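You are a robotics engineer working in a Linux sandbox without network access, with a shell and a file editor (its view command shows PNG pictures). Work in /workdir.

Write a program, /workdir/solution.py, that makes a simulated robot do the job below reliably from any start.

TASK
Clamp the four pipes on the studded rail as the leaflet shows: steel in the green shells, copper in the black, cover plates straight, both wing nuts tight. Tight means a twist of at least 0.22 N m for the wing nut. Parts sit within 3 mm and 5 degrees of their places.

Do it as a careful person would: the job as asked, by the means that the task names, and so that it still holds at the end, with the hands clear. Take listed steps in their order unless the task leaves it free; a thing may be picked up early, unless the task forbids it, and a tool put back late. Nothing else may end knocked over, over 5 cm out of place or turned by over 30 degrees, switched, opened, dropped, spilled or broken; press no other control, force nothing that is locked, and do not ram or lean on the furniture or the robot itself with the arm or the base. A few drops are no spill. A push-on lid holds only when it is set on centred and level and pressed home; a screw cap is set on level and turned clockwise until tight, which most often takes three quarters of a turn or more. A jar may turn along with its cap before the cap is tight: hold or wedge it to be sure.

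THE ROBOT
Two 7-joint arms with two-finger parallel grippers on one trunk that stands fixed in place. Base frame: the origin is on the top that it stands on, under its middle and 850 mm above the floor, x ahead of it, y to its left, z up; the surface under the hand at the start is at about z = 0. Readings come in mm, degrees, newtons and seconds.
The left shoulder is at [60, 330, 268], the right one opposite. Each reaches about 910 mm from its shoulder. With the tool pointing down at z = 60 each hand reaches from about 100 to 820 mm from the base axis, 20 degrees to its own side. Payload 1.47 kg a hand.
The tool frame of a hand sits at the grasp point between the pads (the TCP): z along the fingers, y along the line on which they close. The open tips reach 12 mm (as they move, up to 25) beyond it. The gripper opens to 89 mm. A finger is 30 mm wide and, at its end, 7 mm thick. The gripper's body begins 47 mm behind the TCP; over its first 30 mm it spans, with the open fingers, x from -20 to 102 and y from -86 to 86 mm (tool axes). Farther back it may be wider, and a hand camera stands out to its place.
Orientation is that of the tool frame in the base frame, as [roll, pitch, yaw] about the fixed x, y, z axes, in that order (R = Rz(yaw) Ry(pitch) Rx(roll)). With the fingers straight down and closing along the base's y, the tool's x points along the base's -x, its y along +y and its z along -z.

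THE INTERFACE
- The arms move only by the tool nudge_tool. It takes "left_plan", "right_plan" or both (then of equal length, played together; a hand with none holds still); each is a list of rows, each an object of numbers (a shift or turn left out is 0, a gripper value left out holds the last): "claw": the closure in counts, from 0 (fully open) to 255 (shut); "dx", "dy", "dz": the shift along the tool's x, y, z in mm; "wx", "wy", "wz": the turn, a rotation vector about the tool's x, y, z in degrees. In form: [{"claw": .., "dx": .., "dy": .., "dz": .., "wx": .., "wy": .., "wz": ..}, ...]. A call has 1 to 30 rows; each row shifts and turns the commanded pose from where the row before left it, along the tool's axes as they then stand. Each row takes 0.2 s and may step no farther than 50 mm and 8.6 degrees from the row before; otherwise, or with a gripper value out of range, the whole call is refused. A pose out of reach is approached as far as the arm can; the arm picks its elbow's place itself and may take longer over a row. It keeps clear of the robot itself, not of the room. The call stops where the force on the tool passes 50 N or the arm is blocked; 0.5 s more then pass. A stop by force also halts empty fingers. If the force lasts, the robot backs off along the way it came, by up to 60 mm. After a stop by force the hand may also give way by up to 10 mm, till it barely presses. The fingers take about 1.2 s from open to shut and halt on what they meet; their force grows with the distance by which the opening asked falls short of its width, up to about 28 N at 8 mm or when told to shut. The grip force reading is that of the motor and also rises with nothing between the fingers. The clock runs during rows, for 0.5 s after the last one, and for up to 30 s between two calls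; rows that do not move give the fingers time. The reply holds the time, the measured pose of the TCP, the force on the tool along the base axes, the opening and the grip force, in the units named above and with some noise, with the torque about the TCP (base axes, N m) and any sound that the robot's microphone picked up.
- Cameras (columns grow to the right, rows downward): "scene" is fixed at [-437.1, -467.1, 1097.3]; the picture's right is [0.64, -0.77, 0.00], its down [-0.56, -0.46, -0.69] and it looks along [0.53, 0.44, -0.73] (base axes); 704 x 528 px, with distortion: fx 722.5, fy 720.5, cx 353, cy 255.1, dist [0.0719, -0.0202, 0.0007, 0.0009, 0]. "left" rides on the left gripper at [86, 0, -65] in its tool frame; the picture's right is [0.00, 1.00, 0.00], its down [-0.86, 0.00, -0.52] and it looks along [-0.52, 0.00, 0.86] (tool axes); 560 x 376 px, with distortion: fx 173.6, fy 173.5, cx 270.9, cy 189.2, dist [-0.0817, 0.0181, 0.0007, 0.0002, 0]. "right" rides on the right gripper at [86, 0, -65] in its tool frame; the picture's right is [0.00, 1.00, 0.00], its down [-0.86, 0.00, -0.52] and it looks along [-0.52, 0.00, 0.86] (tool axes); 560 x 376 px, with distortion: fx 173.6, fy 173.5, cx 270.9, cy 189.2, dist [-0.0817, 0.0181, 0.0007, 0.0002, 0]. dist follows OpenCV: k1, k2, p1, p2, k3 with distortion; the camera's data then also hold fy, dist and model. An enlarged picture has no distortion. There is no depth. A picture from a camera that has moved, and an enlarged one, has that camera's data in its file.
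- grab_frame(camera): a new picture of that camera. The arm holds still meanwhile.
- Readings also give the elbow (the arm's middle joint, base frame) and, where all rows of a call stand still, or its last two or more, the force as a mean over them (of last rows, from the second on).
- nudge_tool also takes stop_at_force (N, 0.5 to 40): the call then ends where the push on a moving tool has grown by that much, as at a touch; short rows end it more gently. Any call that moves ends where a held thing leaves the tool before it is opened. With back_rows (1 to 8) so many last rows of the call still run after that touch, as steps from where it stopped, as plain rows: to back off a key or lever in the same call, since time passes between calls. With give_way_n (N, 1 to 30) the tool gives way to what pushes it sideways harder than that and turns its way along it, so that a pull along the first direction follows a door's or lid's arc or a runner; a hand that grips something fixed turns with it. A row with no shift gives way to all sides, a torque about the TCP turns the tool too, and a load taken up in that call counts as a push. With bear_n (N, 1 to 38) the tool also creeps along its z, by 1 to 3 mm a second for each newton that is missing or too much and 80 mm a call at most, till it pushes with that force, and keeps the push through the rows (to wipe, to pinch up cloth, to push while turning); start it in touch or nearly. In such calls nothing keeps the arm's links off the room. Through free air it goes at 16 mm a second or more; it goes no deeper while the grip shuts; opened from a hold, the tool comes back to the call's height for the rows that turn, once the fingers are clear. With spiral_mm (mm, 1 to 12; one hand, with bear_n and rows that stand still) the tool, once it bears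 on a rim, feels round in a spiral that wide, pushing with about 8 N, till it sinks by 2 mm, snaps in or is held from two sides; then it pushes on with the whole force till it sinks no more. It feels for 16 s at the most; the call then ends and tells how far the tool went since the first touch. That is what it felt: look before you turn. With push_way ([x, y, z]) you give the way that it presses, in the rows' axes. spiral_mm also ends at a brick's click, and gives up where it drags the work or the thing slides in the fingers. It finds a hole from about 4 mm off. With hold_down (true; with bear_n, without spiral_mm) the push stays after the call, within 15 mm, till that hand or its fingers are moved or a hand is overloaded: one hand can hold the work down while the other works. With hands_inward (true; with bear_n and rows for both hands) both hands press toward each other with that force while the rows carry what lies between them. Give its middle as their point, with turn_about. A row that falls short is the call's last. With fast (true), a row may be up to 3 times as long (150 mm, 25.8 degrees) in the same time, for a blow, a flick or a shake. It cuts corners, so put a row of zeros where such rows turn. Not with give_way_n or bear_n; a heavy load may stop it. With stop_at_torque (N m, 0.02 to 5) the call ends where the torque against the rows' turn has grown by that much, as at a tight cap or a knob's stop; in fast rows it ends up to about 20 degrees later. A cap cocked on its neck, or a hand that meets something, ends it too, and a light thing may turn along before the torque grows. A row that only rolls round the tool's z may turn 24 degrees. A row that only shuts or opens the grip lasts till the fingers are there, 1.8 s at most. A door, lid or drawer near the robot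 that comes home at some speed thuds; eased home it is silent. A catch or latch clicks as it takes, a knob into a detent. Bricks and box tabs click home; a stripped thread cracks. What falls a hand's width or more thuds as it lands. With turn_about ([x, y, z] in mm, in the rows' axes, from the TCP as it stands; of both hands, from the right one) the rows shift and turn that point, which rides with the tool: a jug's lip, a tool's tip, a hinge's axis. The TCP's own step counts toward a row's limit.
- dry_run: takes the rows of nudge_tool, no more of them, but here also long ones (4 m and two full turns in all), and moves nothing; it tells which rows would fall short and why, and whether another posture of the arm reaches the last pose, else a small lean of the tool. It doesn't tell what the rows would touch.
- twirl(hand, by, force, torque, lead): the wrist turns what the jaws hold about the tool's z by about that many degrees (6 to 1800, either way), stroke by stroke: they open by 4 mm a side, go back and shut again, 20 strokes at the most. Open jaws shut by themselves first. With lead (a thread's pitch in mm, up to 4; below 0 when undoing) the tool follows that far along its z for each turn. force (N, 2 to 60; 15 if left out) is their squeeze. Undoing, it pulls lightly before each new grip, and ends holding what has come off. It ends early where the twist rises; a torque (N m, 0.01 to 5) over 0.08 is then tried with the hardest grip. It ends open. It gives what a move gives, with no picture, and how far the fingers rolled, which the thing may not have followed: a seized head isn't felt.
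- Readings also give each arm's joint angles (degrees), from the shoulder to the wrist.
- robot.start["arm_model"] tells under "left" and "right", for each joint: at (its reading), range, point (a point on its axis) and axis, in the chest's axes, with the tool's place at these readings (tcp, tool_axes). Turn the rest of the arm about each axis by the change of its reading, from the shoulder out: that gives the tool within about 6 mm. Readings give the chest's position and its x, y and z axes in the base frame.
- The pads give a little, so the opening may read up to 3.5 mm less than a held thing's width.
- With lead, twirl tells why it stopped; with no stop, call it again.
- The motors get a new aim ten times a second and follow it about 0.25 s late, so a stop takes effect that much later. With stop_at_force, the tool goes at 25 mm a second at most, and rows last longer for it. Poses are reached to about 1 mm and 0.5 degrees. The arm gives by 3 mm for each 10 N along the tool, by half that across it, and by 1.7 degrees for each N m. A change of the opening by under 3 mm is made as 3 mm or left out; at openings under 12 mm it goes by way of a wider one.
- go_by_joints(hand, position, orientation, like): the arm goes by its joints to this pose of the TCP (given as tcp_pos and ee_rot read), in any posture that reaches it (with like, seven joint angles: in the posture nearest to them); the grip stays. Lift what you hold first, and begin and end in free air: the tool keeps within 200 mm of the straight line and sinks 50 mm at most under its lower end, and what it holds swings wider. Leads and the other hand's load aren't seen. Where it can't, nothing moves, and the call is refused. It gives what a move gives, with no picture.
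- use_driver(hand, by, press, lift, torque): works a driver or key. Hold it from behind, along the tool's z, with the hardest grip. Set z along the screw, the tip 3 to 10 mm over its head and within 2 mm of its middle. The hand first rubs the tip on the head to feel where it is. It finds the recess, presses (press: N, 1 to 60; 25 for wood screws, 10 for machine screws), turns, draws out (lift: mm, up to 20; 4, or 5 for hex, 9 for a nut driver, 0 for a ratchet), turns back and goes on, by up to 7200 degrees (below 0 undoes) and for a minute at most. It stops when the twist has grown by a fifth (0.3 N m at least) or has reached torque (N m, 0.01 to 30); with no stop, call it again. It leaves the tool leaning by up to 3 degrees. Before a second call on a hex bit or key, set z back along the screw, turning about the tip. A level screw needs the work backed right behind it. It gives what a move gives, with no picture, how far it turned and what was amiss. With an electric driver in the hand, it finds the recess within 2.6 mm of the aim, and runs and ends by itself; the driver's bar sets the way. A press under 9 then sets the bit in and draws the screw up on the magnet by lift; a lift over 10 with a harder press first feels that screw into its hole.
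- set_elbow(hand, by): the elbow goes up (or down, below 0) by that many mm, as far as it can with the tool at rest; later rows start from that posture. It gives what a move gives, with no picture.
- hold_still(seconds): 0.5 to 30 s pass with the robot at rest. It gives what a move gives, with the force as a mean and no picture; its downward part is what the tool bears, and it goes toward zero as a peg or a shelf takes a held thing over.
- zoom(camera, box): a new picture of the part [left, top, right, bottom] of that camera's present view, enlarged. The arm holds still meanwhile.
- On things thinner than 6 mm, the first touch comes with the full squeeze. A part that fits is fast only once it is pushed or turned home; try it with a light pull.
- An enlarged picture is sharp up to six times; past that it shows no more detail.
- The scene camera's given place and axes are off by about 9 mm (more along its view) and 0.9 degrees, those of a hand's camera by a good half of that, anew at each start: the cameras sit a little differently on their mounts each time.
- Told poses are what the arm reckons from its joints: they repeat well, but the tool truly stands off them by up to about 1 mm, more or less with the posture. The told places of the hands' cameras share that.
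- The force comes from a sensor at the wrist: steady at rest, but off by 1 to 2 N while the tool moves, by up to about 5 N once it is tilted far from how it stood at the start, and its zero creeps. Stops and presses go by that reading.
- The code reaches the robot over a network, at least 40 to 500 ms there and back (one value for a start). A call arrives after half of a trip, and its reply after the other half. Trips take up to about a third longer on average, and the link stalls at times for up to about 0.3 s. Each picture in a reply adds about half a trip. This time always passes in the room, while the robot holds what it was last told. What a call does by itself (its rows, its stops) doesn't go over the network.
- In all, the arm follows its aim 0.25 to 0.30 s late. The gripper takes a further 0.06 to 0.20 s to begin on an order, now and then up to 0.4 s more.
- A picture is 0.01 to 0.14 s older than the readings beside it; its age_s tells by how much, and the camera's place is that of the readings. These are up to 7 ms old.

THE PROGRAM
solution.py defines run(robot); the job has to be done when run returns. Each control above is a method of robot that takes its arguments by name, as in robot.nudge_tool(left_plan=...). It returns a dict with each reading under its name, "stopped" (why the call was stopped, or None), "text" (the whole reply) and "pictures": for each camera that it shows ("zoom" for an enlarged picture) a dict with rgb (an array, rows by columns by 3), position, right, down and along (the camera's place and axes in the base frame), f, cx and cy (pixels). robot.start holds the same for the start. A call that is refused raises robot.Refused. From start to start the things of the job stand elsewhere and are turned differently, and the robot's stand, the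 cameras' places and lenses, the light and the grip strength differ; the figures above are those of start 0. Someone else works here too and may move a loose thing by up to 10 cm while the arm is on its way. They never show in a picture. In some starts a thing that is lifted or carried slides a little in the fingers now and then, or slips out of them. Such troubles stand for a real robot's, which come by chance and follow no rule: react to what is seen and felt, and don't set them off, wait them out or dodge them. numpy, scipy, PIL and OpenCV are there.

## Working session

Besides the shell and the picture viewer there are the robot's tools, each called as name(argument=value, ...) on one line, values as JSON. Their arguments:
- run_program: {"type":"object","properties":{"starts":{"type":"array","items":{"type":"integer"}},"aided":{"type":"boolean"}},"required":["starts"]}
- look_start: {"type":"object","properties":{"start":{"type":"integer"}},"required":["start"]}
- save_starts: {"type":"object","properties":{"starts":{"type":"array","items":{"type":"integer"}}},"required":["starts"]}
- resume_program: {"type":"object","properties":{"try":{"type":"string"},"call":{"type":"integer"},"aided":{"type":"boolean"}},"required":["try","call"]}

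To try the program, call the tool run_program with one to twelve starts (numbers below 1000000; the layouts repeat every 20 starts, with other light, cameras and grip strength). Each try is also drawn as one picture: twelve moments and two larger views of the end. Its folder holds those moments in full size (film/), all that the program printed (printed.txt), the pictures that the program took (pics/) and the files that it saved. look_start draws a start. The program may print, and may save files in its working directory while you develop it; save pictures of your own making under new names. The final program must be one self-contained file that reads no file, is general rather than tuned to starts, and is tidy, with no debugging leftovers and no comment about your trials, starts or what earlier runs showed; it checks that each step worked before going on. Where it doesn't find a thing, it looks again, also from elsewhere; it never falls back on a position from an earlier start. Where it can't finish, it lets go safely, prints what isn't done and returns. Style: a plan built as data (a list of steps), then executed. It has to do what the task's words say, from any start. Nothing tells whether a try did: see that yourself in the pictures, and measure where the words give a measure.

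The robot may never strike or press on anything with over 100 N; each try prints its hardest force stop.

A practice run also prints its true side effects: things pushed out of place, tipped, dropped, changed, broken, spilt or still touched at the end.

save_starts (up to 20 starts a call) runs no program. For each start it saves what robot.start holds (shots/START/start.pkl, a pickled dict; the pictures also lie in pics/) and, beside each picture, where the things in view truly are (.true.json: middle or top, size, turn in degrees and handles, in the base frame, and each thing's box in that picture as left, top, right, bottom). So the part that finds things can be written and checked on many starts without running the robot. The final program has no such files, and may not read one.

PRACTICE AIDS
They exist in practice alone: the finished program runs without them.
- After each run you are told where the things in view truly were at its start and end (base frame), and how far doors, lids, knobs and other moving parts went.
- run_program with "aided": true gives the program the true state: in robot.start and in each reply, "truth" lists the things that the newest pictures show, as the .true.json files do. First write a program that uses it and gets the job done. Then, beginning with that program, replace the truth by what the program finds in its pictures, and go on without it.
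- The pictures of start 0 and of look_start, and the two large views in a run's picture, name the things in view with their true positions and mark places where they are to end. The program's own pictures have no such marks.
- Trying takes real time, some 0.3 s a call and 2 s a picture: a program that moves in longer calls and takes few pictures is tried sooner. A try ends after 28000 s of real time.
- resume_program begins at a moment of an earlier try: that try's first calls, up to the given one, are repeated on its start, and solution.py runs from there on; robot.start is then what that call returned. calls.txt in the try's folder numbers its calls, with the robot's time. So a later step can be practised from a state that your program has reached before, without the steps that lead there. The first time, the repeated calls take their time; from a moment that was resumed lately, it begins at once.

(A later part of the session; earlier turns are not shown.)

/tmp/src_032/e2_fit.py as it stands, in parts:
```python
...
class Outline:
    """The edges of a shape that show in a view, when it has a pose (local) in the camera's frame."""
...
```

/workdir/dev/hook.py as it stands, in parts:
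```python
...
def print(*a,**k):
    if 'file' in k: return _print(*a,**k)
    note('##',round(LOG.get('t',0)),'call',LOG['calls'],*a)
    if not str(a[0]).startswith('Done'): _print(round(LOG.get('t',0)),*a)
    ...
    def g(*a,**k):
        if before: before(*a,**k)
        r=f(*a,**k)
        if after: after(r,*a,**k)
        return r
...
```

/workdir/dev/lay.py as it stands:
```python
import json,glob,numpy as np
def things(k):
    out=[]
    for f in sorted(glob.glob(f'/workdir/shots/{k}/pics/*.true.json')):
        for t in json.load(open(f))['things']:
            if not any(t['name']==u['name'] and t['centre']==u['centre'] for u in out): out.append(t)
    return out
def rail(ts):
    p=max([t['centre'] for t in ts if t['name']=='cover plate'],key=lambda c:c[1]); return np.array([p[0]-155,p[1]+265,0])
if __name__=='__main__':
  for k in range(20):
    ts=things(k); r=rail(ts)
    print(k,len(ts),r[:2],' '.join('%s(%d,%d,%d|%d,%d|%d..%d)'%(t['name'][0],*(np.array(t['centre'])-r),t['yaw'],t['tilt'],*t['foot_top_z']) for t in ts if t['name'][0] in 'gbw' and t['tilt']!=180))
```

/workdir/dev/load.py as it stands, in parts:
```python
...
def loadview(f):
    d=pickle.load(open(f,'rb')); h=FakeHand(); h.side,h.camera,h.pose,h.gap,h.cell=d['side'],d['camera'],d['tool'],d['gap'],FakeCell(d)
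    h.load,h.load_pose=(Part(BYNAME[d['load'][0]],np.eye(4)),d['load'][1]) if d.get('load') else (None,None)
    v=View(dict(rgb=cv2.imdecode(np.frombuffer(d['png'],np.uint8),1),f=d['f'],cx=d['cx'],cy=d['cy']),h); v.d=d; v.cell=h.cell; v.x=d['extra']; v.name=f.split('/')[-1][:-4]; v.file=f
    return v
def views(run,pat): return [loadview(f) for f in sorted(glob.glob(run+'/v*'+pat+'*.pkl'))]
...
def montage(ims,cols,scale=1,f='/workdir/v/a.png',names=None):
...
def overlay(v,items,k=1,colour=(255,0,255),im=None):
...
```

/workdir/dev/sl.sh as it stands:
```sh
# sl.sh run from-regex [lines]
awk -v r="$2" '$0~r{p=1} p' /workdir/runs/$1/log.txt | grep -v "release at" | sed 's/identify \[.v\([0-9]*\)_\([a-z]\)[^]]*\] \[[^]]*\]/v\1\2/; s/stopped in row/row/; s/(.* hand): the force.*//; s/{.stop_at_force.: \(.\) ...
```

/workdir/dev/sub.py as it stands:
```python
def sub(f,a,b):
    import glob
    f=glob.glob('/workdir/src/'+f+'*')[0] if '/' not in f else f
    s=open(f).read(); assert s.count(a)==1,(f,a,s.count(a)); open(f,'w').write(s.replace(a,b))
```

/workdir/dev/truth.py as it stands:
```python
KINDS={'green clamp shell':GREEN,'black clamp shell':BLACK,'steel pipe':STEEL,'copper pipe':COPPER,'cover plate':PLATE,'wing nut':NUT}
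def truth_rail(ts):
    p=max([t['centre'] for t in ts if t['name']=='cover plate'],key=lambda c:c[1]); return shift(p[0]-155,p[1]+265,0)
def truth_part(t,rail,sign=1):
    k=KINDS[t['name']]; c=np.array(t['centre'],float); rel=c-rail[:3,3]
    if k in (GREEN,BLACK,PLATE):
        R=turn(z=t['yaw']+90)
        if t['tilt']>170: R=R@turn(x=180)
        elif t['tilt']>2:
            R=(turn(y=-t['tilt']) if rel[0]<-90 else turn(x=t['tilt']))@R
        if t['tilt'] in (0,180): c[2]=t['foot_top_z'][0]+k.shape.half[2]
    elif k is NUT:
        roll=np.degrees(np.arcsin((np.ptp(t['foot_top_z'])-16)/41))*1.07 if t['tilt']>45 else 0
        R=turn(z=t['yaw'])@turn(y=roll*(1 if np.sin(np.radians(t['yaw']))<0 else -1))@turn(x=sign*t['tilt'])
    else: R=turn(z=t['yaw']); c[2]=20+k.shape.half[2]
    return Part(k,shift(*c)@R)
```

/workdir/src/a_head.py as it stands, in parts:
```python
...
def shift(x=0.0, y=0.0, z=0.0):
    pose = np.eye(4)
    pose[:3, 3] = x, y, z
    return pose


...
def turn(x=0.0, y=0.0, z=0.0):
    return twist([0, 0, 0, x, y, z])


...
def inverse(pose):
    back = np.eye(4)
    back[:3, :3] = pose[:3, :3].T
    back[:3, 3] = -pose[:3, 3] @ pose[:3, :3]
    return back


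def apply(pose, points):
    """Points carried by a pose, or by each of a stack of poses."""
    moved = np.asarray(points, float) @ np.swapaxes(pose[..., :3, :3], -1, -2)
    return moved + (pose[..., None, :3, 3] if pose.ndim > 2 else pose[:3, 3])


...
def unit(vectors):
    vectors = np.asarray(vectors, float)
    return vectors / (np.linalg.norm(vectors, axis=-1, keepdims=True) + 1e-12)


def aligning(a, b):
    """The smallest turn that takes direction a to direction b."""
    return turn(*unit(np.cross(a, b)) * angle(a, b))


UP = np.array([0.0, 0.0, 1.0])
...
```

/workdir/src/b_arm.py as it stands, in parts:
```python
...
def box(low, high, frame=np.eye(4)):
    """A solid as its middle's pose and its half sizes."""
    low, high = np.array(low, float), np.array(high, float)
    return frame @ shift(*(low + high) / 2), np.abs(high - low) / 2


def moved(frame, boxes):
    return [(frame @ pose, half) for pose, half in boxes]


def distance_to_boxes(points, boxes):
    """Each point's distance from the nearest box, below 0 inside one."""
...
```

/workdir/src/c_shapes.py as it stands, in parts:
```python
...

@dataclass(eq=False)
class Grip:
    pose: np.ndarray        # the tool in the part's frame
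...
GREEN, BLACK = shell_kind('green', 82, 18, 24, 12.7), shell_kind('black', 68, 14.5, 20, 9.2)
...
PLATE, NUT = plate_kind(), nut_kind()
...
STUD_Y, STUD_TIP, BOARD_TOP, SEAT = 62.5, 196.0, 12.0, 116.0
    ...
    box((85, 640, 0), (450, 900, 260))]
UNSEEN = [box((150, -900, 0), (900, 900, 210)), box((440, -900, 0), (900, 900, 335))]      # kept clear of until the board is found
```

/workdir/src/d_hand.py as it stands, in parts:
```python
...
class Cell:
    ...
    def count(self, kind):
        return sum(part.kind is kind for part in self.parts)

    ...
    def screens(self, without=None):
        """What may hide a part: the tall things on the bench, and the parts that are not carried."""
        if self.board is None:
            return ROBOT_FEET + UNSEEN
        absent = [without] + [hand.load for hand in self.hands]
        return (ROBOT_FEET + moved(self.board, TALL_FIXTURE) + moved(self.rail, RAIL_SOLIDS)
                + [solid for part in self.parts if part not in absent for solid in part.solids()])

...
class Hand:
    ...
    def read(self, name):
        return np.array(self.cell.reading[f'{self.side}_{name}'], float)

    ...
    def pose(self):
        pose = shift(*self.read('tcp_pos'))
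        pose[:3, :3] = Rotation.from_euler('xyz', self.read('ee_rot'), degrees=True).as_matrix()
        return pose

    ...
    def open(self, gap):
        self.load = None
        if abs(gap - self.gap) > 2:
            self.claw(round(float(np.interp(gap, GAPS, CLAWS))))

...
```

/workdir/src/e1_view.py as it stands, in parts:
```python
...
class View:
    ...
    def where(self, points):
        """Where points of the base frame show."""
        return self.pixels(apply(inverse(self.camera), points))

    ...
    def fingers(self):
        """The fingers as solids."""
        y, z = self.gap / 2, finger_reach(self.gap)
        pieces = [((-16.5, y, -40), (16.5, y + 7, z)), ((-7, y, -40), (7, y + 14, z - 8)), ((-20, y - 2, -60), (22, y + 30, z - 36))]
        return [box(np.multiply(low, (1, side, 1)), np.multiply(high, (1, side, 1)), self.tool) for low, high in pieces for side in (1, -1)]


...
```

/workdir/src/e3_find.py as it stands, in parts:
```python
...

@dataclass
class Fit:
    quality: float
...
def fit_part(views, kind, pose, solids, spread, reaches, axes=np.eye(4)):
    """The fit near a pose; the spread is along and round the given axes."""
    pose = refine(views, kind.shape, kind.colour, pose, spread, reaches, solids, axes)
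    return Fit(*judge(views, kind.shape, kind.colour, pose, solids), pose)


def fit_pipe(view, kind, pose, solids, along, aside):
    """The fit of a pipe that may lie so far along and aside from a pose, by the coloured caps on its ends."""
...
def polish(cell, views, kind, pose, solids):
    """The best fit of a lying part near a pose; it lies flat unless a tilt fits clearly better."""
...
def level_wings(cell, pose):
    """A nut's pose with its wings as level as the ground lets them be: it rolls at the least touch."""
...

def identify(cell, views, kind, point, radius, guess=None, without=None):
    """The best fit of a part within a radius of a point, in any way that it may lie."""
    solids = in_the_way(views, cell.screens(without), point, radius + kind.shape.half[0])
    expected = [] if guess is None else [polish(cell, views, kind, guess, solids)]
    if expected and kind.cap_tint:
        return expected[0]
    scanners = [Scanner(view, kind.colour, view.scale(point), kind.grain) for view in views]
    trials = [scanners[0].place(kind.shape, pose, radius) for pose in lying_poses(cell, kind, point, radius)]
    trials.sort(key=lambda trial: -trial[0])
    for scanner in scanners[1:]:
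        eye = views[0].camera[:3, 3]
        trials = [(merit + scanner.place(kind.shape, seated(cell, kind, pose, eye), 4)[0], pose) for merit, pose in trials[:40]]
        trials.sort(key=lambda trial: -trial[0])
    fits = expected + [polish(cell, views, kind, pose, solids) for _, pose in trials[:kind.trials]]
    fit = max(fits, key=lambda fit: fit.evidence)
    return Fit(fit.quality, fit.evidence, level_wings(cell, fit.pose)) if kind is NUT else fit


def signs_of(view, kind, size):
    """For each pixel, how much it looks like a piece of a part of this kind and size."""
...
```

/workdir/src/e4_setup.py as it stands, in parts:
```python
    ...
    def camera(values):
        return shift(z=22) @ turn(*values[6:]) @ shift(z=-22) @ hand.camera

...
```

```bash
cd /workdir; python3 - <<'E'
exec(open('/workdir/dev/load.py').read())
ims=[];names=[]
for n in ('027','029','079','080','081','082','083','084'):
    v=loadview(glob.glob(f'runs/040_start156/v{n}*')[0]); cell=v.cell
    T=cell.board@shift(80.5,-35.3,19.25)@turn(z=89)
    solids=cell.screens()
    o=Outline(v,BLACK.shape,inverse(v.camera)@T,[*solids,*v.fingers()])
    f=polish(cell,[v],BLACK,T,solids)
    print(n,v.name,(v.camera[:3,3]-cell.board[:3,3]).round(),'visible %.0f of %.0f'%(o.weights.sum(),o.length),'q %.2f ev %.0f'%(f.quality,f.evidence),(f.pose[:3,3]-cell.board[:3,3]).round(1), v.x.get('point',np.zeros(3))-cell.board[:3,3])
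    ims.append(overlay(v,[o])); names.append(v.name)
montage(ims,3,1,names=names)
E
```

```text
027 v027_survey-r [  55. -330.  313.] visible 0 of 434 q 0.00 ev 0 [ 80.5 -35.2  19.3] [-233.97 -150.47    0.  ]
029 v029_examine-r-black [  55. -330.  313.] visible 302 of 434 q 0.52 ev 157 [ 81.3 -35.3  19.3] [ 63.09 -94.94  20.01]
079 v079_survey-r [133. -63. 313.] visible 234 of 433 q 0.16 ev 39 [ 80.4 -34.9  19.3] [-233.97 -150.47    0.  ]
080 v080_examine-r-black [133. -63. 313.] visible 163 of 433 q 0.26 ev 57 [ 79.4 -35.1  19.3] [68.96 37.07 20.  ]
081 v081_survey-r [104.  77. 313.] visible 349 of 520 q 0.26 ev 92 [ 80.1 -34.8  19.3] [-233.97 -150.47    0.  ]
082 v082_examine-r-black [104.  77. 313.] visible 349 of 520 q 0.38 ev 135 [ 79.9 -35.2  19.3] [72.01 -7.93 20.  ]
083 v083_survey-r [ 53.  37. 313.] visible 492 of 492 q 0.23 ev 113 [ 80.1 -35.3  19.3] [-233.97 -150.47    0.  ]
084 v084_examine-r-black [ 53.  37. 313.] visible 399 of 492 q 0.43 ev 169 [ 79.8 -35.9  19.3] [75.    4.07 20.  ]
```

View /workdir/v/a.png

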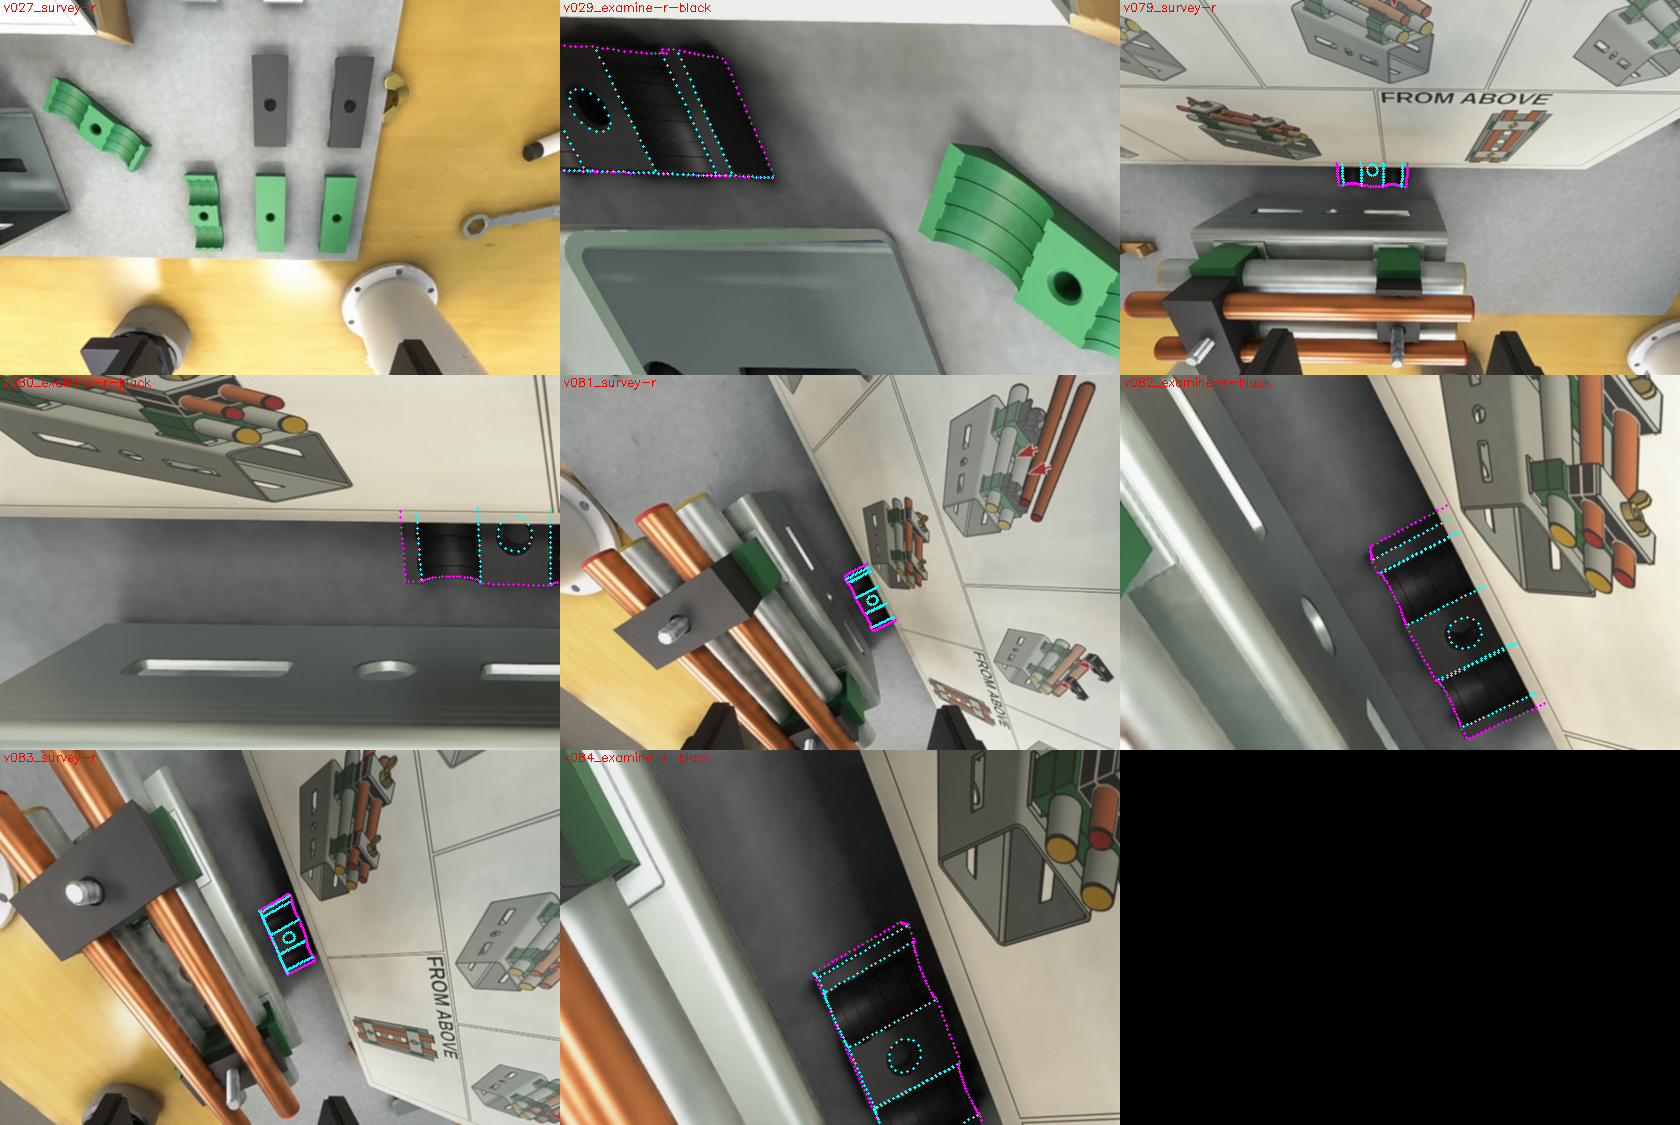

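```bash
cd /workdir; python3 - <<'E'
exec(open('/workdir/dev/load.py').read())
for n in ('029','080','082','084'):
    v=loadview(glob.glob(f'runs/040_start156/v{n}*')[0]); cell=v.cell
    f=identify(cell,[v],BLACK,v.x['point'],23)
    print(n,'q %.2f ev %.0f'%(f.quality,f.evidence),(f.pose[:3,3]-cell.board[:3,3]).round(1),f.pose[2,:3])
    for r in (40,55):
      t=time.time(); g=identify(cell,[v],BLACK,f.pose[:3,3],r,f.pose)
      print('   ',r,'q %.2f ev %.0f'%(g.quality,g.evidence),(g.pose[:3,3]-cell.board[:3,3]).round(1),g.pose[2,:3],'%.1fs'%(time.time()-t))
E
```

```text
029 q 0.33 ev 116 [ 58. -62.  27.] [ 0.  1. -0.]
    40 q 0.52 ev 158 [ 81.3 -35.3  19.2] [ 0. -0.  1.] 0.6s
    55 q 0.52 ev 158 [ 81.3 -35.3  19.2] [ 0. -0.  1.] 0.6s
080 q 0.42 ev 140 [67.3 11.6 21.9] [-0.   -0.16 -0.99]
    40 q 0.50 ev 163 [ 67.3 -11.1  22.5] [ 0.03 -0.17 -0.99] 0.7s
    55 q 0.50 ev 163 [ 67.3 -11.1  22.5] [ 0.03 -0.17 -0.99] 0.7s
082 q 0.37 ev 192 [ 73.9 -35.1  19.2] [0. 0. 1.]
    40 q 0.37 ev 192 [ 73.9 -35.1  19.2] [0. 0. 1.] 0.7s
    55 q 0.37 ev 192 [ 73.9 -35.1  19.2] [0. 0. 1.] 0.7s
084 q 0.33 ev 113 [ 70.5 -15.8  46. ] [-1. -0. -0.]
    40 q 0.43 ev 169 [ 79.8 -35.9  19.2] [ 0. -0.  1.] 0.8s
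    55 q 0.43 ev 169 [ 79.8 -35.9  19.2] [ 0. -0.  1.] 0.8s
```

```bash
cd /workdir; python3 - <<'E'
exec(open('/workdir/dev/load.py').read())
def line(v,a,b,im,col):
    px=v.where(apply(v.cell.board,np.linspace(a,b,200)))
    for p in px:
        if 0<=p[0]<im.shape[1] and 0<=p[1]<im.shape[0]: cv2.circle(im,(int(round(p[0])),int(round(p[1]))),0,col,-1)
ims=[]
for n in ('029','080','082','084'):
    v=loadview(glob.glob(f'runs/040_start156/v{n}*')[0]); im=v.rgb.copy()
    line(v,(95.1,-212,73.5),(95.1,212,73.5),im,(255,0,255)); line(v,(90,-212,73.5),(90,212,73.5),im,(0,255,0)); line(v,(95,-212,62),(95,212,62),im,(0,255,255))
    ims.append(im)
montage(ims,2,1.4)
E
```

```text
(no output)
```

View /workdir/v/a.png

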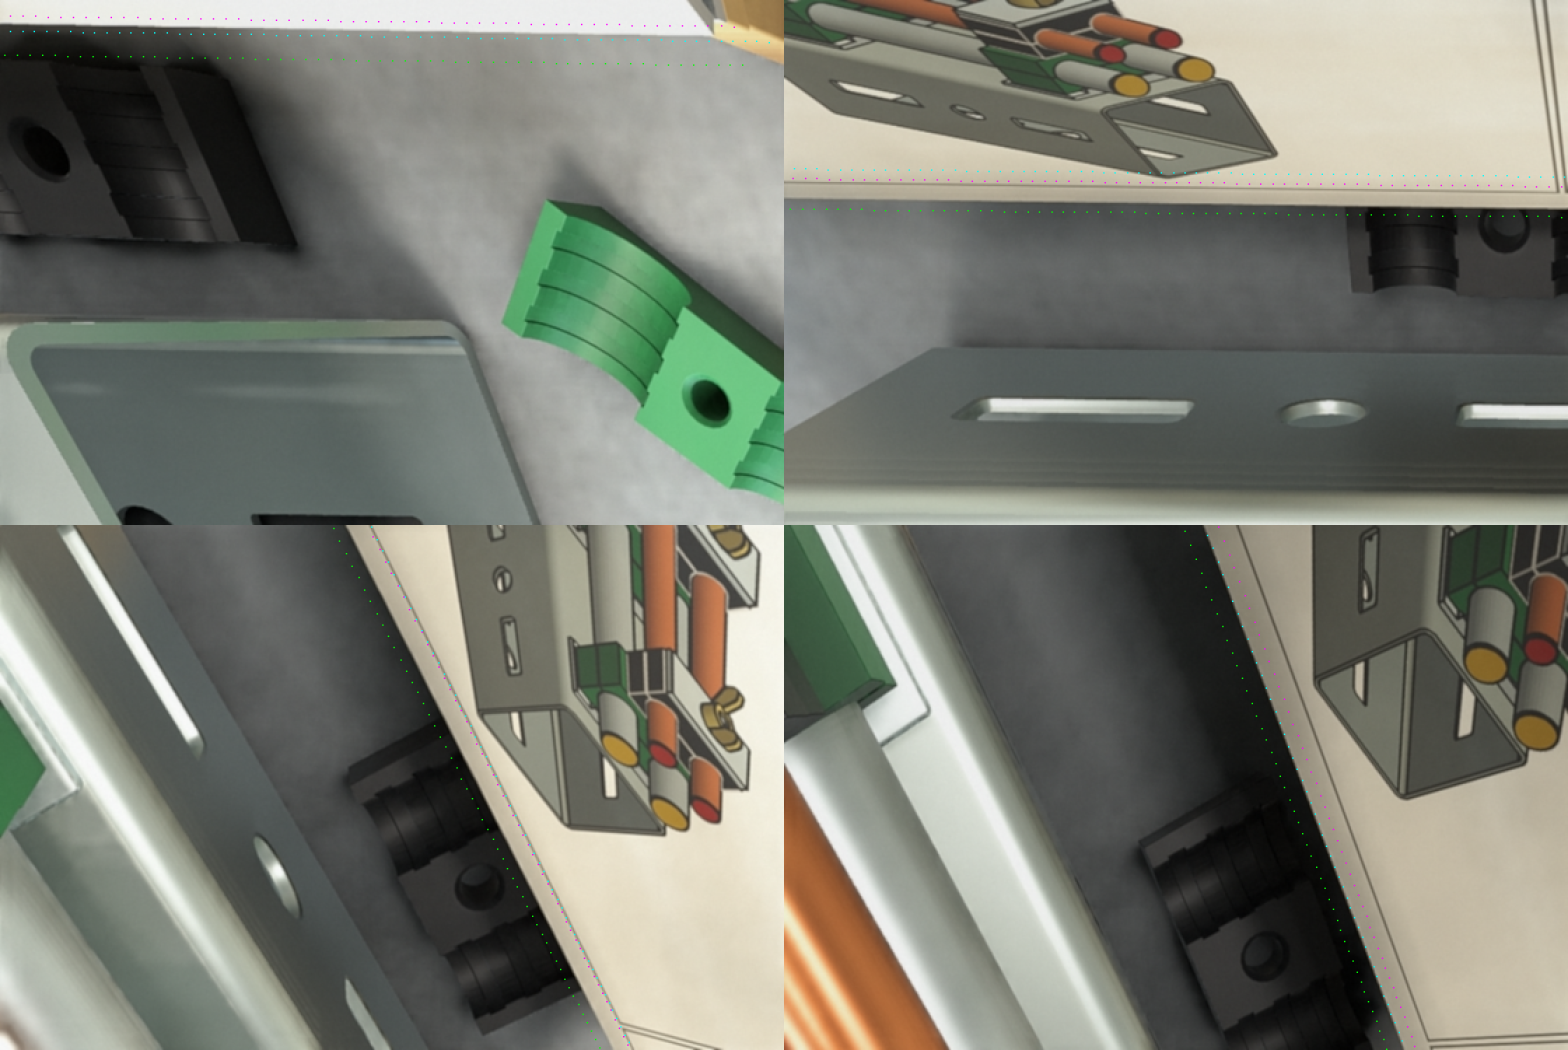

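```bash
cd /workdir; cat > /tmp/t_infl.py <<'E'
exec(open('/workdir/dev/load.py').read())
half_=int(sys.argv[1])
_itw=in_the_way
M=[0]
def in_the_way(views,solids,point,radius): return [(p,h+M[0]) for p,h in _itw(views,solids,point,radius)]
files=sorted(glob.glob('runs/040_*/v*_examine*.pkl')+glob.glob('runs/038_*/v*_examine*.pkl'))
files=[f for f in files if int(f.split('/')[-1][1:4])<40 or '156' in f][half_::2]
K={'green':GREEN,'black':BLACK,'cover':PLATE,'wing':NUT}
for f in files:
    k=K.get(f[:-4].split('-')[-1])
    if not k: continue
    v=loadview(f); cell=v.cell; p,r=v.x['point'],v.x['radius']
    if r==8 or not _itw([v],cell.screens(),p,r+k.shape.half[0]): continue
    ts=[np.array(t['centre'],float) for t in lay.things(int(f.split('start')[1].split('/')[0])%20) if t['name']==[n for n in KINDS if KINDS[n] is k][0]]
    out=[]
    for M[0] in (0,4):
        g=identify(cell,[v],k,p,r); out.append((g.quality,min(np.linalg.norm((g.pose[:3,3]-t)[:2]) for t in ts)))
    print(f[5:-4],'%.2f %.1f  %.2f %.1f'%(*out[0],*out[1]),flush=True)
E
(timeout 550 python3 /tmp/t_infl.py 0 > /tmp/i0.txt &) ; timeout 550 python3 /tmp/t_infl.py 1 > /tmp/i1.txt; sleep 15; cat /tmp/i0.txt /tmp/i1.txt | wc -l;  cat /tmp/i0.txt /tmp/i1.txt | awk '{d=$2-$4; e=$3-$5; if(d*d>0.002||e*e>0.5) print}' | sort
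```

```text
237
038_start136/v020_examine-r-green 0.66 0.1  0.77 0.1
038_start136/v025_examine-r-black 0.16 179.7  0.17 181.1
038_start136/v029_examine-r-black -0.16 124.4  -0.21 132.8
038_start137/v022_examine-r-black -0.07 203.2  -0.05 201.6
038_start137/v023_examine-r-black -0.20 89.9  -0.12 90.4
038_start137/v026_examine-r-wing 0.35 1.2  0.43 1.3
038_start138/v026_examine-r-black -0.00 134.6  0.06 134.5
038_start138/v030_examine-r-black -0.21 126.1  -0.14 131.0
038_start138/v031_examine-r-black -0.24 224.1  -0.15 224.7
038_start138/v034_examine-r-black -0.03 203.9  -0.02 206.5
038_start138/v035_examine-r-black -0.11 186.6  -0.21 189.8
038_start139/v022_examine-r-black -0.16 38.9  -0.11 39.1
038_start139/v030_examine-r-black -0.06 128.6  -0.03 125.9
038_start139/v032_examine-r-black -0.05 186.6  -0.05 188.3
038_start139/v033_examine-r-black -0.15 176.3  -0.09 203.2
038_start139/v034_examine-r-black -0.07 178.0  -0.05 184.0
038_start139/v156_examine-r-cover -0.08 235.8  -0.13 233.1
038_start140/v022_examine-r-black 0.00 160.3  0.03 154.5
038_start143/v022_examine-r-black -0.00 43.0  0.02 43.8
038_start143/v024_examine-r-black -0.03 83.5  0.11 83.8
038_start143/v031_examine-r-green 0.70 0.8  0.57 0.9
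038_start144/v022_examine-r-black -0.03 144.1  -0.01 145.0
038_start144/v023_examine-r-black -0.04 162.9  0.01 197.3
038_start144/v025_examine-r-black 0.02 61.2  0.07 59.2
038_start145/v024_examine-r-black 0.59 0.9  0.64 0.9
038_start145/v025_examine-r-black 0.38 7.0  0.22 25.4
038_start145/v031_examine-r-green 0.65 1.8  0.47 1.8
040_start141/v023_examine-r-black -0.26 58.1  -0.01 58.2
040_start141/v024_examine-r-black -0.04 179.1  0.14 184.4
040_start141/v025_examine-r-black -0.13 144.3  0.01 145.8
040_start141/v031_examine-r-wing 0.08 435.5  0.16 459.2
040_start141/v035_examine-r-wing 0.24 465.3  0.15 466.1
040_start141/v036_examine-r-wing -0.06 669.2  -0.09 712.7
040_start141/v037_examine-r-wing 0.02 662.0  -0.15 666.1
040_start141/v039_examine-r-wing -0.05 474.2  -0.15 475.7
040_start146/v022_examine-r-black -0.16 107.4  0.12 113.1
040_start146/v023_examine-r-black -0.01 167.9  0.02 165.9
040_start146/v030_examine-r-green 0.09 9.9  0.06 11.4
040_start147/v024_examine-r-black -0.05 121.8  -0.01 120.5
040_start149/v022_examine-r-black -0.10 43.8  -0.22 49.7
040_start149/v023_examine-r-black 0.41 1.2  0.52 1.2
040_start149/v156_examine-r-wing -0.12 520.1  -0.11 519.1
040_start150/v029_examine-r-black 0.45 2.1  0.50 2.1
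040_start151/v024_examine-r-wing -0.06 168.3  -0.14 176.9
040_start151/v030_examine-r-wing 0.03 88.8  -0.12 88.1
040_start151/v034_examine-r-wing -0.10 473.7  -0.22 494.8
040_start151/v038_examine-r-wing -0.15 170.8  -0.24 181.5
040_start152/v037_examine-r-green 0.52 61.6  0.57 61.7
040_start152/v039_examine-r-green 0.51 0.8  0.40 54.7
040_start153/v020_examine-r-green 0.60 1.1  0.66 1.1
040_start154/v019_examine-r-black -0.10 105.0  0.03 102.0
040_start154/v020_examine-r-black 0.44 3.8  0.56 3.7
040_start154/v021_examine-r-black -0.07 149.8  0.02 147.3
040_start154/v024_examine-r-black -0.16 46.5  -0.01 51.5
040_start156/v020_examine-r-green 0.62 1.6  0.76 1.6
040_start156/v029_examine-r-black 0.33 35.1  0.02 51.7
040_start156/v080_examine-r-black 0.42 49.0  -0.10 52.2
040_start156/v082_examine-r-black 0.37 7.2  0.49 1.2
040_start159/v028_examine-r-black -0.07 136.9  0.01 128.5
040_start159/v029_examine-r-black 0.24 210.9  0.00 213.7
040_start159/v030_examine-r-black -0.46 216.2  -0.34 216.8
040_start159/v032_examine-r-black 0.01 177.0  0.10 195.3
040_start159/v033_examine-r-black -0.02 190.0  0.13 190.1
040_start159/v034_examine-r-black -0.19 195.8  -0.30 198.0
```

```bash
cd /workdir; cat runs/040_start152/printed.txt | head -30; bash dev/sl.sh 040_start152 "v03[0-9]" 50;  python3 - <<'E'
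exec(open('/workdir/dev/load.py').read())
ims=[];names=[]
for r,n in (('040_start152','036'),('040_start152','037'),('040_start152','039'),('038_start145','031'),('038_start143','031'),('038_start145','025')):
    v=loadview(glob.glob(f'runs/{r}/v{n}*')[0]); cell=v.cell; K=BLACK if 'black' in v.name else GREEN
    if 'point' in v.x:
        f=identify(cell,[v],K,v.x['point'],v.x['radius']); o=Outline(v,K.shape,inverse(v.camera)@f.pose,[*cell.screens(),*v.fingers()]); ims.append(overlay(v,[o]))
    else: ims.append(v.rgb)
    names.append(r+v.name)
montage(ims,3,1,names=names)
E
```

```text
98 green shell, grooves up, on the left stud: the green shell slipped out of the fingers
119 green shell, grooves up, on the left stud: the green shell needs another grip
247 green shell, grooves up, on the right stud: the green shell is not where it was
356 green shell, grooves down, on the left stud: the green shell needs another grip
395 green shell, grooves down, on the right stud: the green shell needs another grip
401 green shell, grooves down, on the right stud: the green shell needs another grip
412 green shell, grooves down, on the right stud: the green shell needs another grip
708 cover plate on the right stud: the cover plate slipped out of the fingers
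 v030e -> [55.2 405.6 29 ] yaw -0.4 up [-0 0 1.] q 0.27 err [0.2 0.2 0 ] (yaw 0.0 tilt 0)
 v031e -> [55.3 246.3 32.5] yaw -0.4 up [-0 0 1.] q 0.29 err [0.3 -0.1 0.5] (yaw 0.0 tilt 0)
 v032e -> [55.1 302.3 32.5] yaw -0.4 up [-0 0 1.] q 0.32 err [0.1 -0.1 0.5] (yaw 0.0 tilt 0)
 take 56 green shell [-129 -279.3 9 ] left FINAL w 30.0 o 46 at [0 0 3.5] lean 0 -> 0 goal [0.5 62.5 125 ] tip 0
 v033r -> [-126.9 -278.2 9 ] yaw 86.9 up [0 0 1.] q 0.78 err [1.1 0.4 -0 ] (yaw 177.0 tilt 0)
 gap 30.1 force [0 0 0.5] [0.6 0 0.2 0 0 0 ]
 in hand 34 [-0.1 -0 0.1] [-1 0 0.4] gap 30.1 err [0.9 0.4 -0 ] (yaw 177.0 tilt 0)
 move 66 {} [74.9 79.3 111.6] turn 24 gap 0 F [5.8 -0.1 5 ] 1.7s stopped (left hand): the held thing left the tool; the commanded pose 
## 98 call 66 green shell, grooves up, on the left stud: the green shell slipped out of the fingers
 v036e -> [-77.1 -231 25.8] yaw 66.6 up [-0.04 -0.11 0.99] q 0.52 err [-4.2 -4.4 -11.2] (yaw 156.0 tilt 7)
 v037e -> [-77.3 -231.1 25.8] yaw 66.5 up [-0.04 -0.11 0.99] q 0.52 err [-4.3 -4.5 -11.2] (yaw 156.0 tilt 7)
 v039e -> [-44.9 -179.4 21 ] yaw -0.4 up [-0 0 1.] q 0.51 err [0.1 -1.8 -0 ] (yaw -90.0 tilt 0)
 v041e -> [-76.2 -229.5 28.4] yaw 66.2 up [-0.11 -0.1 0.99] q 0.48 err [-3.3 -2.9 -8.6] (yaw 156.0 tilt 7)
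 v042e -> [-80.2 -241.1 21 ] yaw 66.6 up [0 -0 -1.] q 0.07 err [-7.3 -14.5 -16 ] (yaw 156.0 tilt 7)
 v044e -> [-44.9 -178.8 21 ] yaw -0.3 up [0 -0 1.] q 0.46 err [0.1 -1.2 -0 ] (yaw -90.0 tilt 0)
 v045e -> [-73.4 -224 21 ] yaw 64.7 up [0 -0 1.] q 0.34 err [-0.4 2.6 -16 ] (yaw 156.0 tilt 7)
 take 83 green shell [-73.4 -224 21 ] right FINAL w 30.0 o 46 at [-4.9 0 11.5] lean 30 -> 30 goal [0.5 62.5 125 ] tip 0
 v046r -> [-72.8 -225.6 21 ] yaw 65.4 up [-0 0 -1.] q 0.54 err [0.2 1 -16 ] (yaw 156.0 tilt 7)
## 119 call 86 green shell, grooves up, on the left stud: the green shell needs another grip
 take 86 green shell [-44.7 -179.4 21 ] left FINAL w 82.0 o 89 at [0 -10.5 0.6] lean 15 -> 15 goal [0.5 62.5 125 ] tip 0
 v047r -> [-43.7 -177.4 21 ] yaw 0.4 up [0 0 1.] q 0.73 err [1.3 0.2 -0 ] (yaw -90.0 tilt 0)
 gap 81.9 force [0 0 0.5] [0.1 0 0.3 0 0 0 ]
 in hand 48 [0.1 0.2 -0.1] [-0.6 -0 0 ] gap 81.9 err [0.6 0.2 -0 ] (yaw -90.0 tilt 0)
 in hand 49 [-0 0.4 -0.1] [-0.7 -0 0.1] gap 81.9 err [0 0.6 -0.6] (yaw -90.0 tilt 0)
 move 103 {'bear_n': 4} [-0.2 -0.1 -20.7] turn 0 gap 82 F [0.2 -0.2 0 ] 3.3s 
 move 104 {'bear_n': 4} [0.1 -0.3 -48.7] turn -0 gap 82 F [0.2 0.1 -0.1] 6.6s 
 move 105 {'bear_n': 4} [-0.4 0.3 -10.1] turn -0 gap 82 F [0 1.1 3.6] 3.5s 
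 move 106 {'bear_n': 4} [0 0 0.] turn 0 gap 82 F [0 1 3.8] 2.3s 
 on rail v050_measuremounted-l-green [-0.3 -1.1 -0 -0 -0 -0.9] q 0.59 err [-0.2 0 0 ] (yaw -91.0 tilt 0)
 rail ['v050_measuremounted-l-green'] [284.5 50.2 -0 ] -0.2 q 0.34
## 166 call 110 Done: green shell, grooves up, on the left stud
 rake 110 green shell [-47.1 -389.2 21 ] right by [-120 1 0.] tool z [-0.2 -0.5 -0.84] y [-0.95 0.3 0.05] end [0.8 -396.8 31.4] [-0.2 -0.5 -0.84] 
 v051r -> [-45.5 -388.6 21 ] yaw -0.4 up [0 0 -1.] q 0.84 err [-0.5 0 -0 ] (yaw -90.0 tilt 180)
 move 118 f6 [-79.5 1.4 1.6] turn 0 gap 0 F [2.6 -1.1 0.5] 5.2s row 23 
 v052r -> [-120.3 -388.6 17.3] yaw -1.9 up [0.18 0.04 -0.98] q 0.76 err [-0.3 -1 2.3] (yaw -92.0 tilt 171)
 raked to [-120.3 -388.6 17.3]
 rake 122 green shell [-120.3 -388.6 17.3] right by [-0 -60 -0.] tool z [-0.74 -0.21 -0.64] y [0.01 0.95 -0.32] end [-131.8 -363.9 25.2] [-0.74 -0.21 
 v053r -> [-119.3 -389.6 16.3] yaw -1.4 up [0.17 0.01 -0.98] q 0.79 err [0.7 -2 1.3] (yaw -92.0 tilt 171)
 v054r -> [-119.7 -389.8 15.9] yaw -1.8 up [0.17 0.01 -0.99] q 0.75 err [0.3 -2.2 0.9] (yaw -92.0 tilt 171)
 raked to [-119.7 -389.8 15.9]
 rake 133 green shell [-119.7 -389.8 15.9] right by [-8 29 0.] tool z [-0.4 0.52 -0.75] y [-0.01 0.82 0.57] end [-127.1 -414.1 24.3] [-0.4 0.52 -0.75]
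 v055r -> [-120.7 -388.9 15.5] yaw -1.9 up [0.14 0 -0.99] q 0.86 err [-0.8 -1.3 0.5] (yaw -92.0 tilt 171)
 v056r -> [-121.2 -377 15.7] yaw 5.0 up [0.14 0 -0.99] q 0.84 err [-0.3 -1.4 0.7] (yaw -85.0 tilt 171)
 raked to [-121.2 -377 15.7]
 rake 145 green shell [-72.8 -225.6 21 ] right by [-116 32 0.] tool z [-0.74 0.42 -0.52] y [0.63 0.7 -0.33] end [-54.2 -215.1 38 ] [-0.74 0.42 -0.52] 
 v057r -> [-78 -242.4 23.4] yaw 166.5 up [0.02 -0.13 0.99] q -0.17 err [48 -15.8 6.4] (yaw 121.0 tilt 11)
## 247 call 148 green shell, grooves up, on the right stud: the green shell is not where it was
 v059e -> [-126.7 -227 17.8] yaw 31.3 up [0.17 -0.11 0.98] q 0.76 err [-0.7 -0.4 0.8] (yaw 121.0 tilt 11)
 take 151 green shell [-126.7 -227 17.8] left FINAL w 30.0 o 46 at [0.6 0 2.3] lean 8 -> 15 goal [-0.5 -62.5 125 ] tip 0
 v060r -> [-125.3 -225.9 17 ] yaw 31.5 up [0.17 -0.1 0.98] q 0.78 err [0.7 0.7 -0 ] (yaw 121.0 tilt 11)
```

View /workdir/v/a.png

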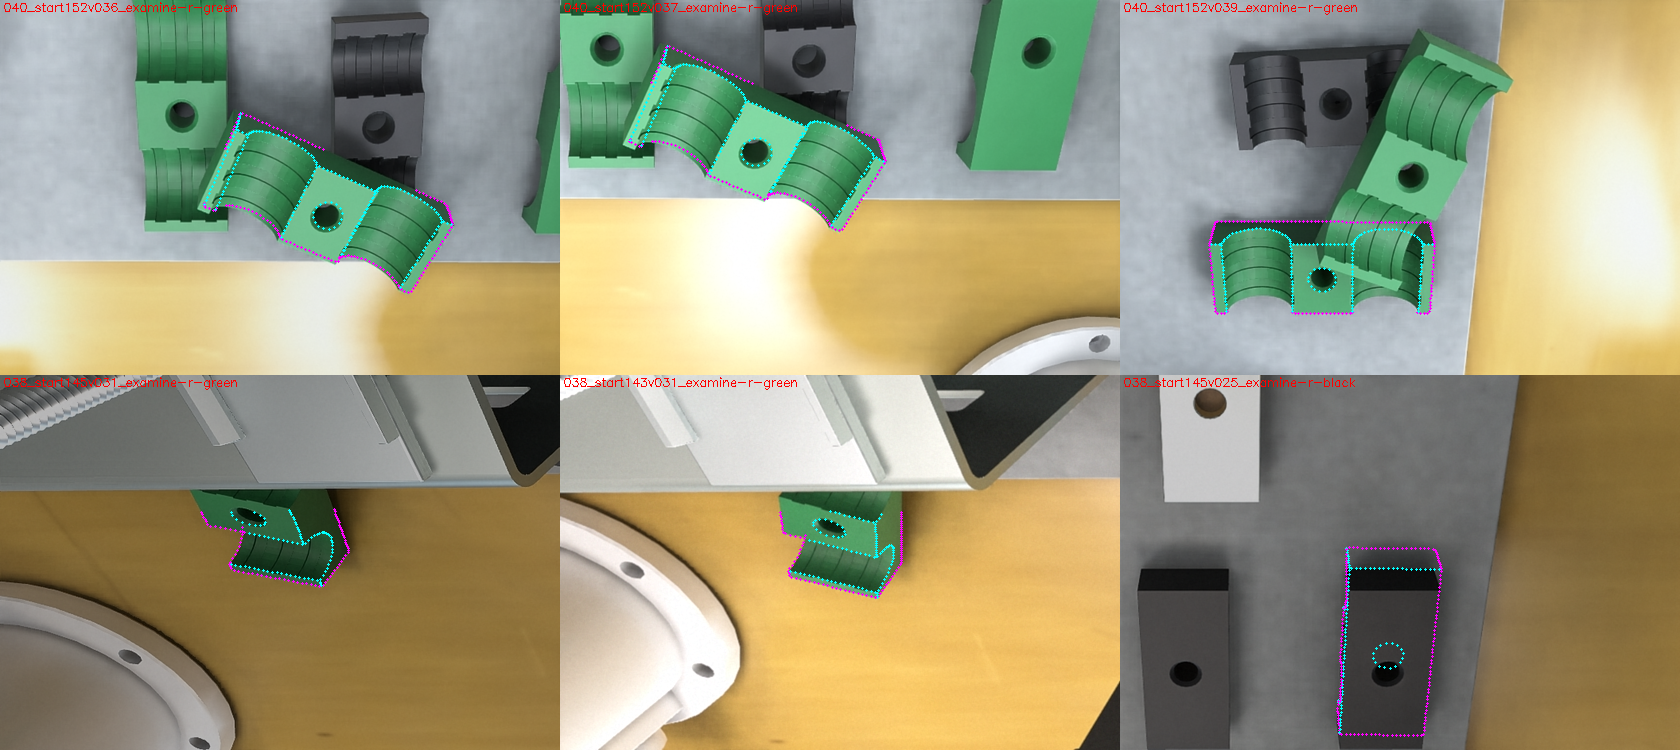

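```bash
cd /workdir; python3 - <<'E'
exec(open('dev/sub.py').read())
sub('c_',"UNSEEN = [","LEAFLET_RIM = box((90, -215, 60), (100, 215, 76))       # edges that show this near to it are not to be trusted\nUNSEEN = [")
sub('e3_',"solids = in_the_way(views, cell.screens(without), point,","solids = in_the_way(views, cell.screens(without) + moved(cell.board, [LEAFLET_RIM]), point,")
sub('e3_',"""    fit = max(fits, key=lambda fit: fit.evidence)
    return Fit(fit.quality, fit.evidence, level_wings(cell, fit.pose)) if kind is NUT else fit
""","""    fit = max(fits, key=lambda fit: fit.evidence)
    if (raised := on_top(cell, views, kind, fit.pose, solids, without)) and raised.quality > max(fit.quality + 0.05, 1.5 * kind.least):
        return raised
    return Fit(fit.quality, fit.evidence, level_wings(cell, fit.pose)) if kind is NUT else fit
""")
sub('e3_',"def identify(",'''def on_top(cell, views, kind, pose, solids, without):
    """For a part that would be inside others at a pose, the fit that has it lying on them; else None."""
    others = [solid for part in cell.parts if part is not without and part.pose[2, 3] < SEAT for solid in part.solids()]
    ways = np.arange(40)[:, None] * unit(views[0].camera[:3, 3] - pose[:3, 3])
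    clear = distance_to_boxes(apply(pose, kind.shape.filling) + ways[:, None], others).min(1) > -1.5
    if clear[0]:
        return None
    pose = shift(*ways[np.argmax(clear)]) @ pose
    if kind.cap_tint:
        return fit_pipe(views[-1], kind, pose, solids, 10, 8)
    pose = fit_part(views, kind, pose, solids, [4, 4, 4, 7, 7, 7], [4, 3, 2, 1.5]).pose
    return fit_part(views, kind, pose, solids, [3, 3, 3, 5, 5, 5], [2, 1.2, 0.8])


def identify(''')
exec(open('/workdir/dev/load.py').read())
for r,n in (('040_start152','036'),('040_start152','037'),('040_start152','039'),('040_start152','041'),('040_start152','042'),('040_start152','045'),('040_start152','046'),('040_start156','029'),('040_start156','080'),('040_start156','082'),('040_start156','084')):
    v=loadview(glob.glob(f'runs/{r}/v{n}*')[0]); cell=v.cell; K=BLACK if 'black' in v.name else GREEN
    if 'part' in v.x: p=cell.parts[v.x['part']]; f=identify(cell,[v],K,p.pose[:3,3],12,p.pose,p)
    else: f=identify(cell,[v],K,v.x['point'],v.x['radius'])
    print(n,[p.kind.name[0] for p in cell.parts].count('g'),'q %.2f ev %.0f'%(f.quality,f.evidence),(f.pose[:3,3]-cell.board[:3,3]).round(1),f.pose[2,:3],distance_to_boxes(f.pose[None, :3, 3], cell.screens())[0])
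E
```

```text
036 3 q 0.67 ev 335 [ -73.5 -228.8   36.5] [ 0.05 -0.11  0.99] 10.2602005
037 3 q 0.67 ev 335 [ -73.7 -228.9   36.3] [ 0.05 -0.11  0.99] 10.040953
039 3 q 0.51 ev 206 [ -44.9 -179.4   21. ] [-0.  0.  1.] -8.999874
041 3 q 0.68 ev 305 [ -74.7 -228.    37.1] [ 0.05 -0.1   0.99] 11.123345
042 3 q 0.07 ev 21 [ -80.2 -241.1   21. ] [ 0. -0. -1.] -3.4019623
045 3 q 0.68 ev 314 [ -73.8 -227.    36.5] [ 0.05 -0.1   0.99] 10.811096
046 4 q 0.59 ev 148 [ -73.8 -226.1   36.8] [ 0.04  0.08 -1.  ] 6.765917
029 4 q 0.33 ev 116 [ 58. -62.  27.] [ 0.  1. -0.] 7.988678
080 4 q 0.17 ev 31 [67.6 10.8 21.2] [ 0.1  -0.02 -1.  ] 17.63269
082 4 q 0.49 ev 146 [ 79.9 -35.2  19.2] [ 0. -0.  1.] 29.822937
084 4 q 0.33 ev 113 [ 70.5 -15.8  46. ] [-1. -0. -0.] 20.496155
```

```bash
cd /workdir; python3 - <<'E'
exec(open('dev/sub.py').read())
sub('e3_',"""    fit = max(fits, key=lambda fit: fit.evidence)
    if (raised := on_top(cell, views, kind, fit.pose, solids, without)) and raised.quality > max(fit.quality + 0.05, 1.5 * kind.least):
        return raised
    return Fit(fit.quality, fit.evidence, level_wings(cell, fit.pose)) if kind is NUT else fit
""","""    raised = [top for fit in fits if (top := on_top(cell, views, kind, fit.pose, solids, without)) and top.quality > 1.5 * kind.least]
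    fit = max(fits + raised, key=lambda fit: fit.evidence)
    return Fit(fit.quality, fit.evidence, level_wings(cell, fit.pose)) if kind is NUT and fit not in raised else fit
""")
sub('e3_',"@dataclass\nclass Fit","@dataclass(eq=False)\nclass Fit")
exec(open('/workdir/dev/load.py').read())
ims=[]
for r,n in (('040_start152','036'),('040_start152','037'),('040_start152','039'),('040_start152','041'),('040_start152','042'),('040_start152','045'),('040_start152','046')):
    v=loadview(glob.glob(f'runs/{r}/v{n}*')[0]); cell=v.cell; K=BLACK if 'black' in v.name else GREEN
    if 'part' in v.x: p=cell.parts[v.x['part']]; f=identify(cell,[v],K,p.pose[:3,3],12,p.pose,p)
    else: f=identify(cell,[v],K,v.x['point'],v.x['radius'])
    print(n,[p.kind.name[0] for p in cell.parts].count('g'),'q %.2f ev %.0f'%(f.quality,f.evidence),(f.pose[:3,3]-cell.board[:3,3]).round(1),f.pose[2,:3],distance_to_boxes(f.pose[None, :3, 3], cell.screens())[0])
    ims.append(overlay(v,[(K.shape,f.pose)]))
T=cell.board@shift(-73.5,-227,36.6)@turn(z=66.5); T=T@aligning([.05,-.1,.99],UP); print(T[2,:3])
f=identify(cell,[v],K,T[:3,3],12,T,p); print('q %.2f ev %.0f'%(f.quality,f.evidence),(f.pose[:3,3]-cell.board[:3,3]).round(1),f.pose[2,:3]); ims.append(overlay(v,[(K.shape,f.pose)]))
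montage(ims[-2:],2,1.4)
E
```

```text
036 3 q 0.67 ev 337 [ -73.5 -228.8   36.5] [ 0.05 -0.11  0.99] 10.267815
037 3 q 0.67 ev 335 [ -73.7 -228.9   36.3] [ 0.05 -0.11  0.99] 10.040953
039 3 q 0.66 ev 324 [ -74.  -227.4   36.5] [ 0.05 -0.1   0.99] 10.687029
041 3 q 0.68 ev 305 [ -74.7 -228.    37.1] [ 0.05 -0.1   0.99] 11.123345
042 3 q 0.07 ev 21 [ -80.2 -241.1   21. ] [ 0. -0. -1.] -3.4019623
045 3 q 0.68 ev 314 [ -73.8 -227.    36.5] [ 0.05 -0.1   0.99] 10.811096
046 4 q 0.71 ev 326 [ -73.8 -226.1   36.9] [ 0.06 -0.1   0.99] 6.860365
[ 0.05 -0.1   0.99]
q 0.71 ev 326 [ -73.8 -226.1   36.9] [ 0.06 -0.1   0.99]
```

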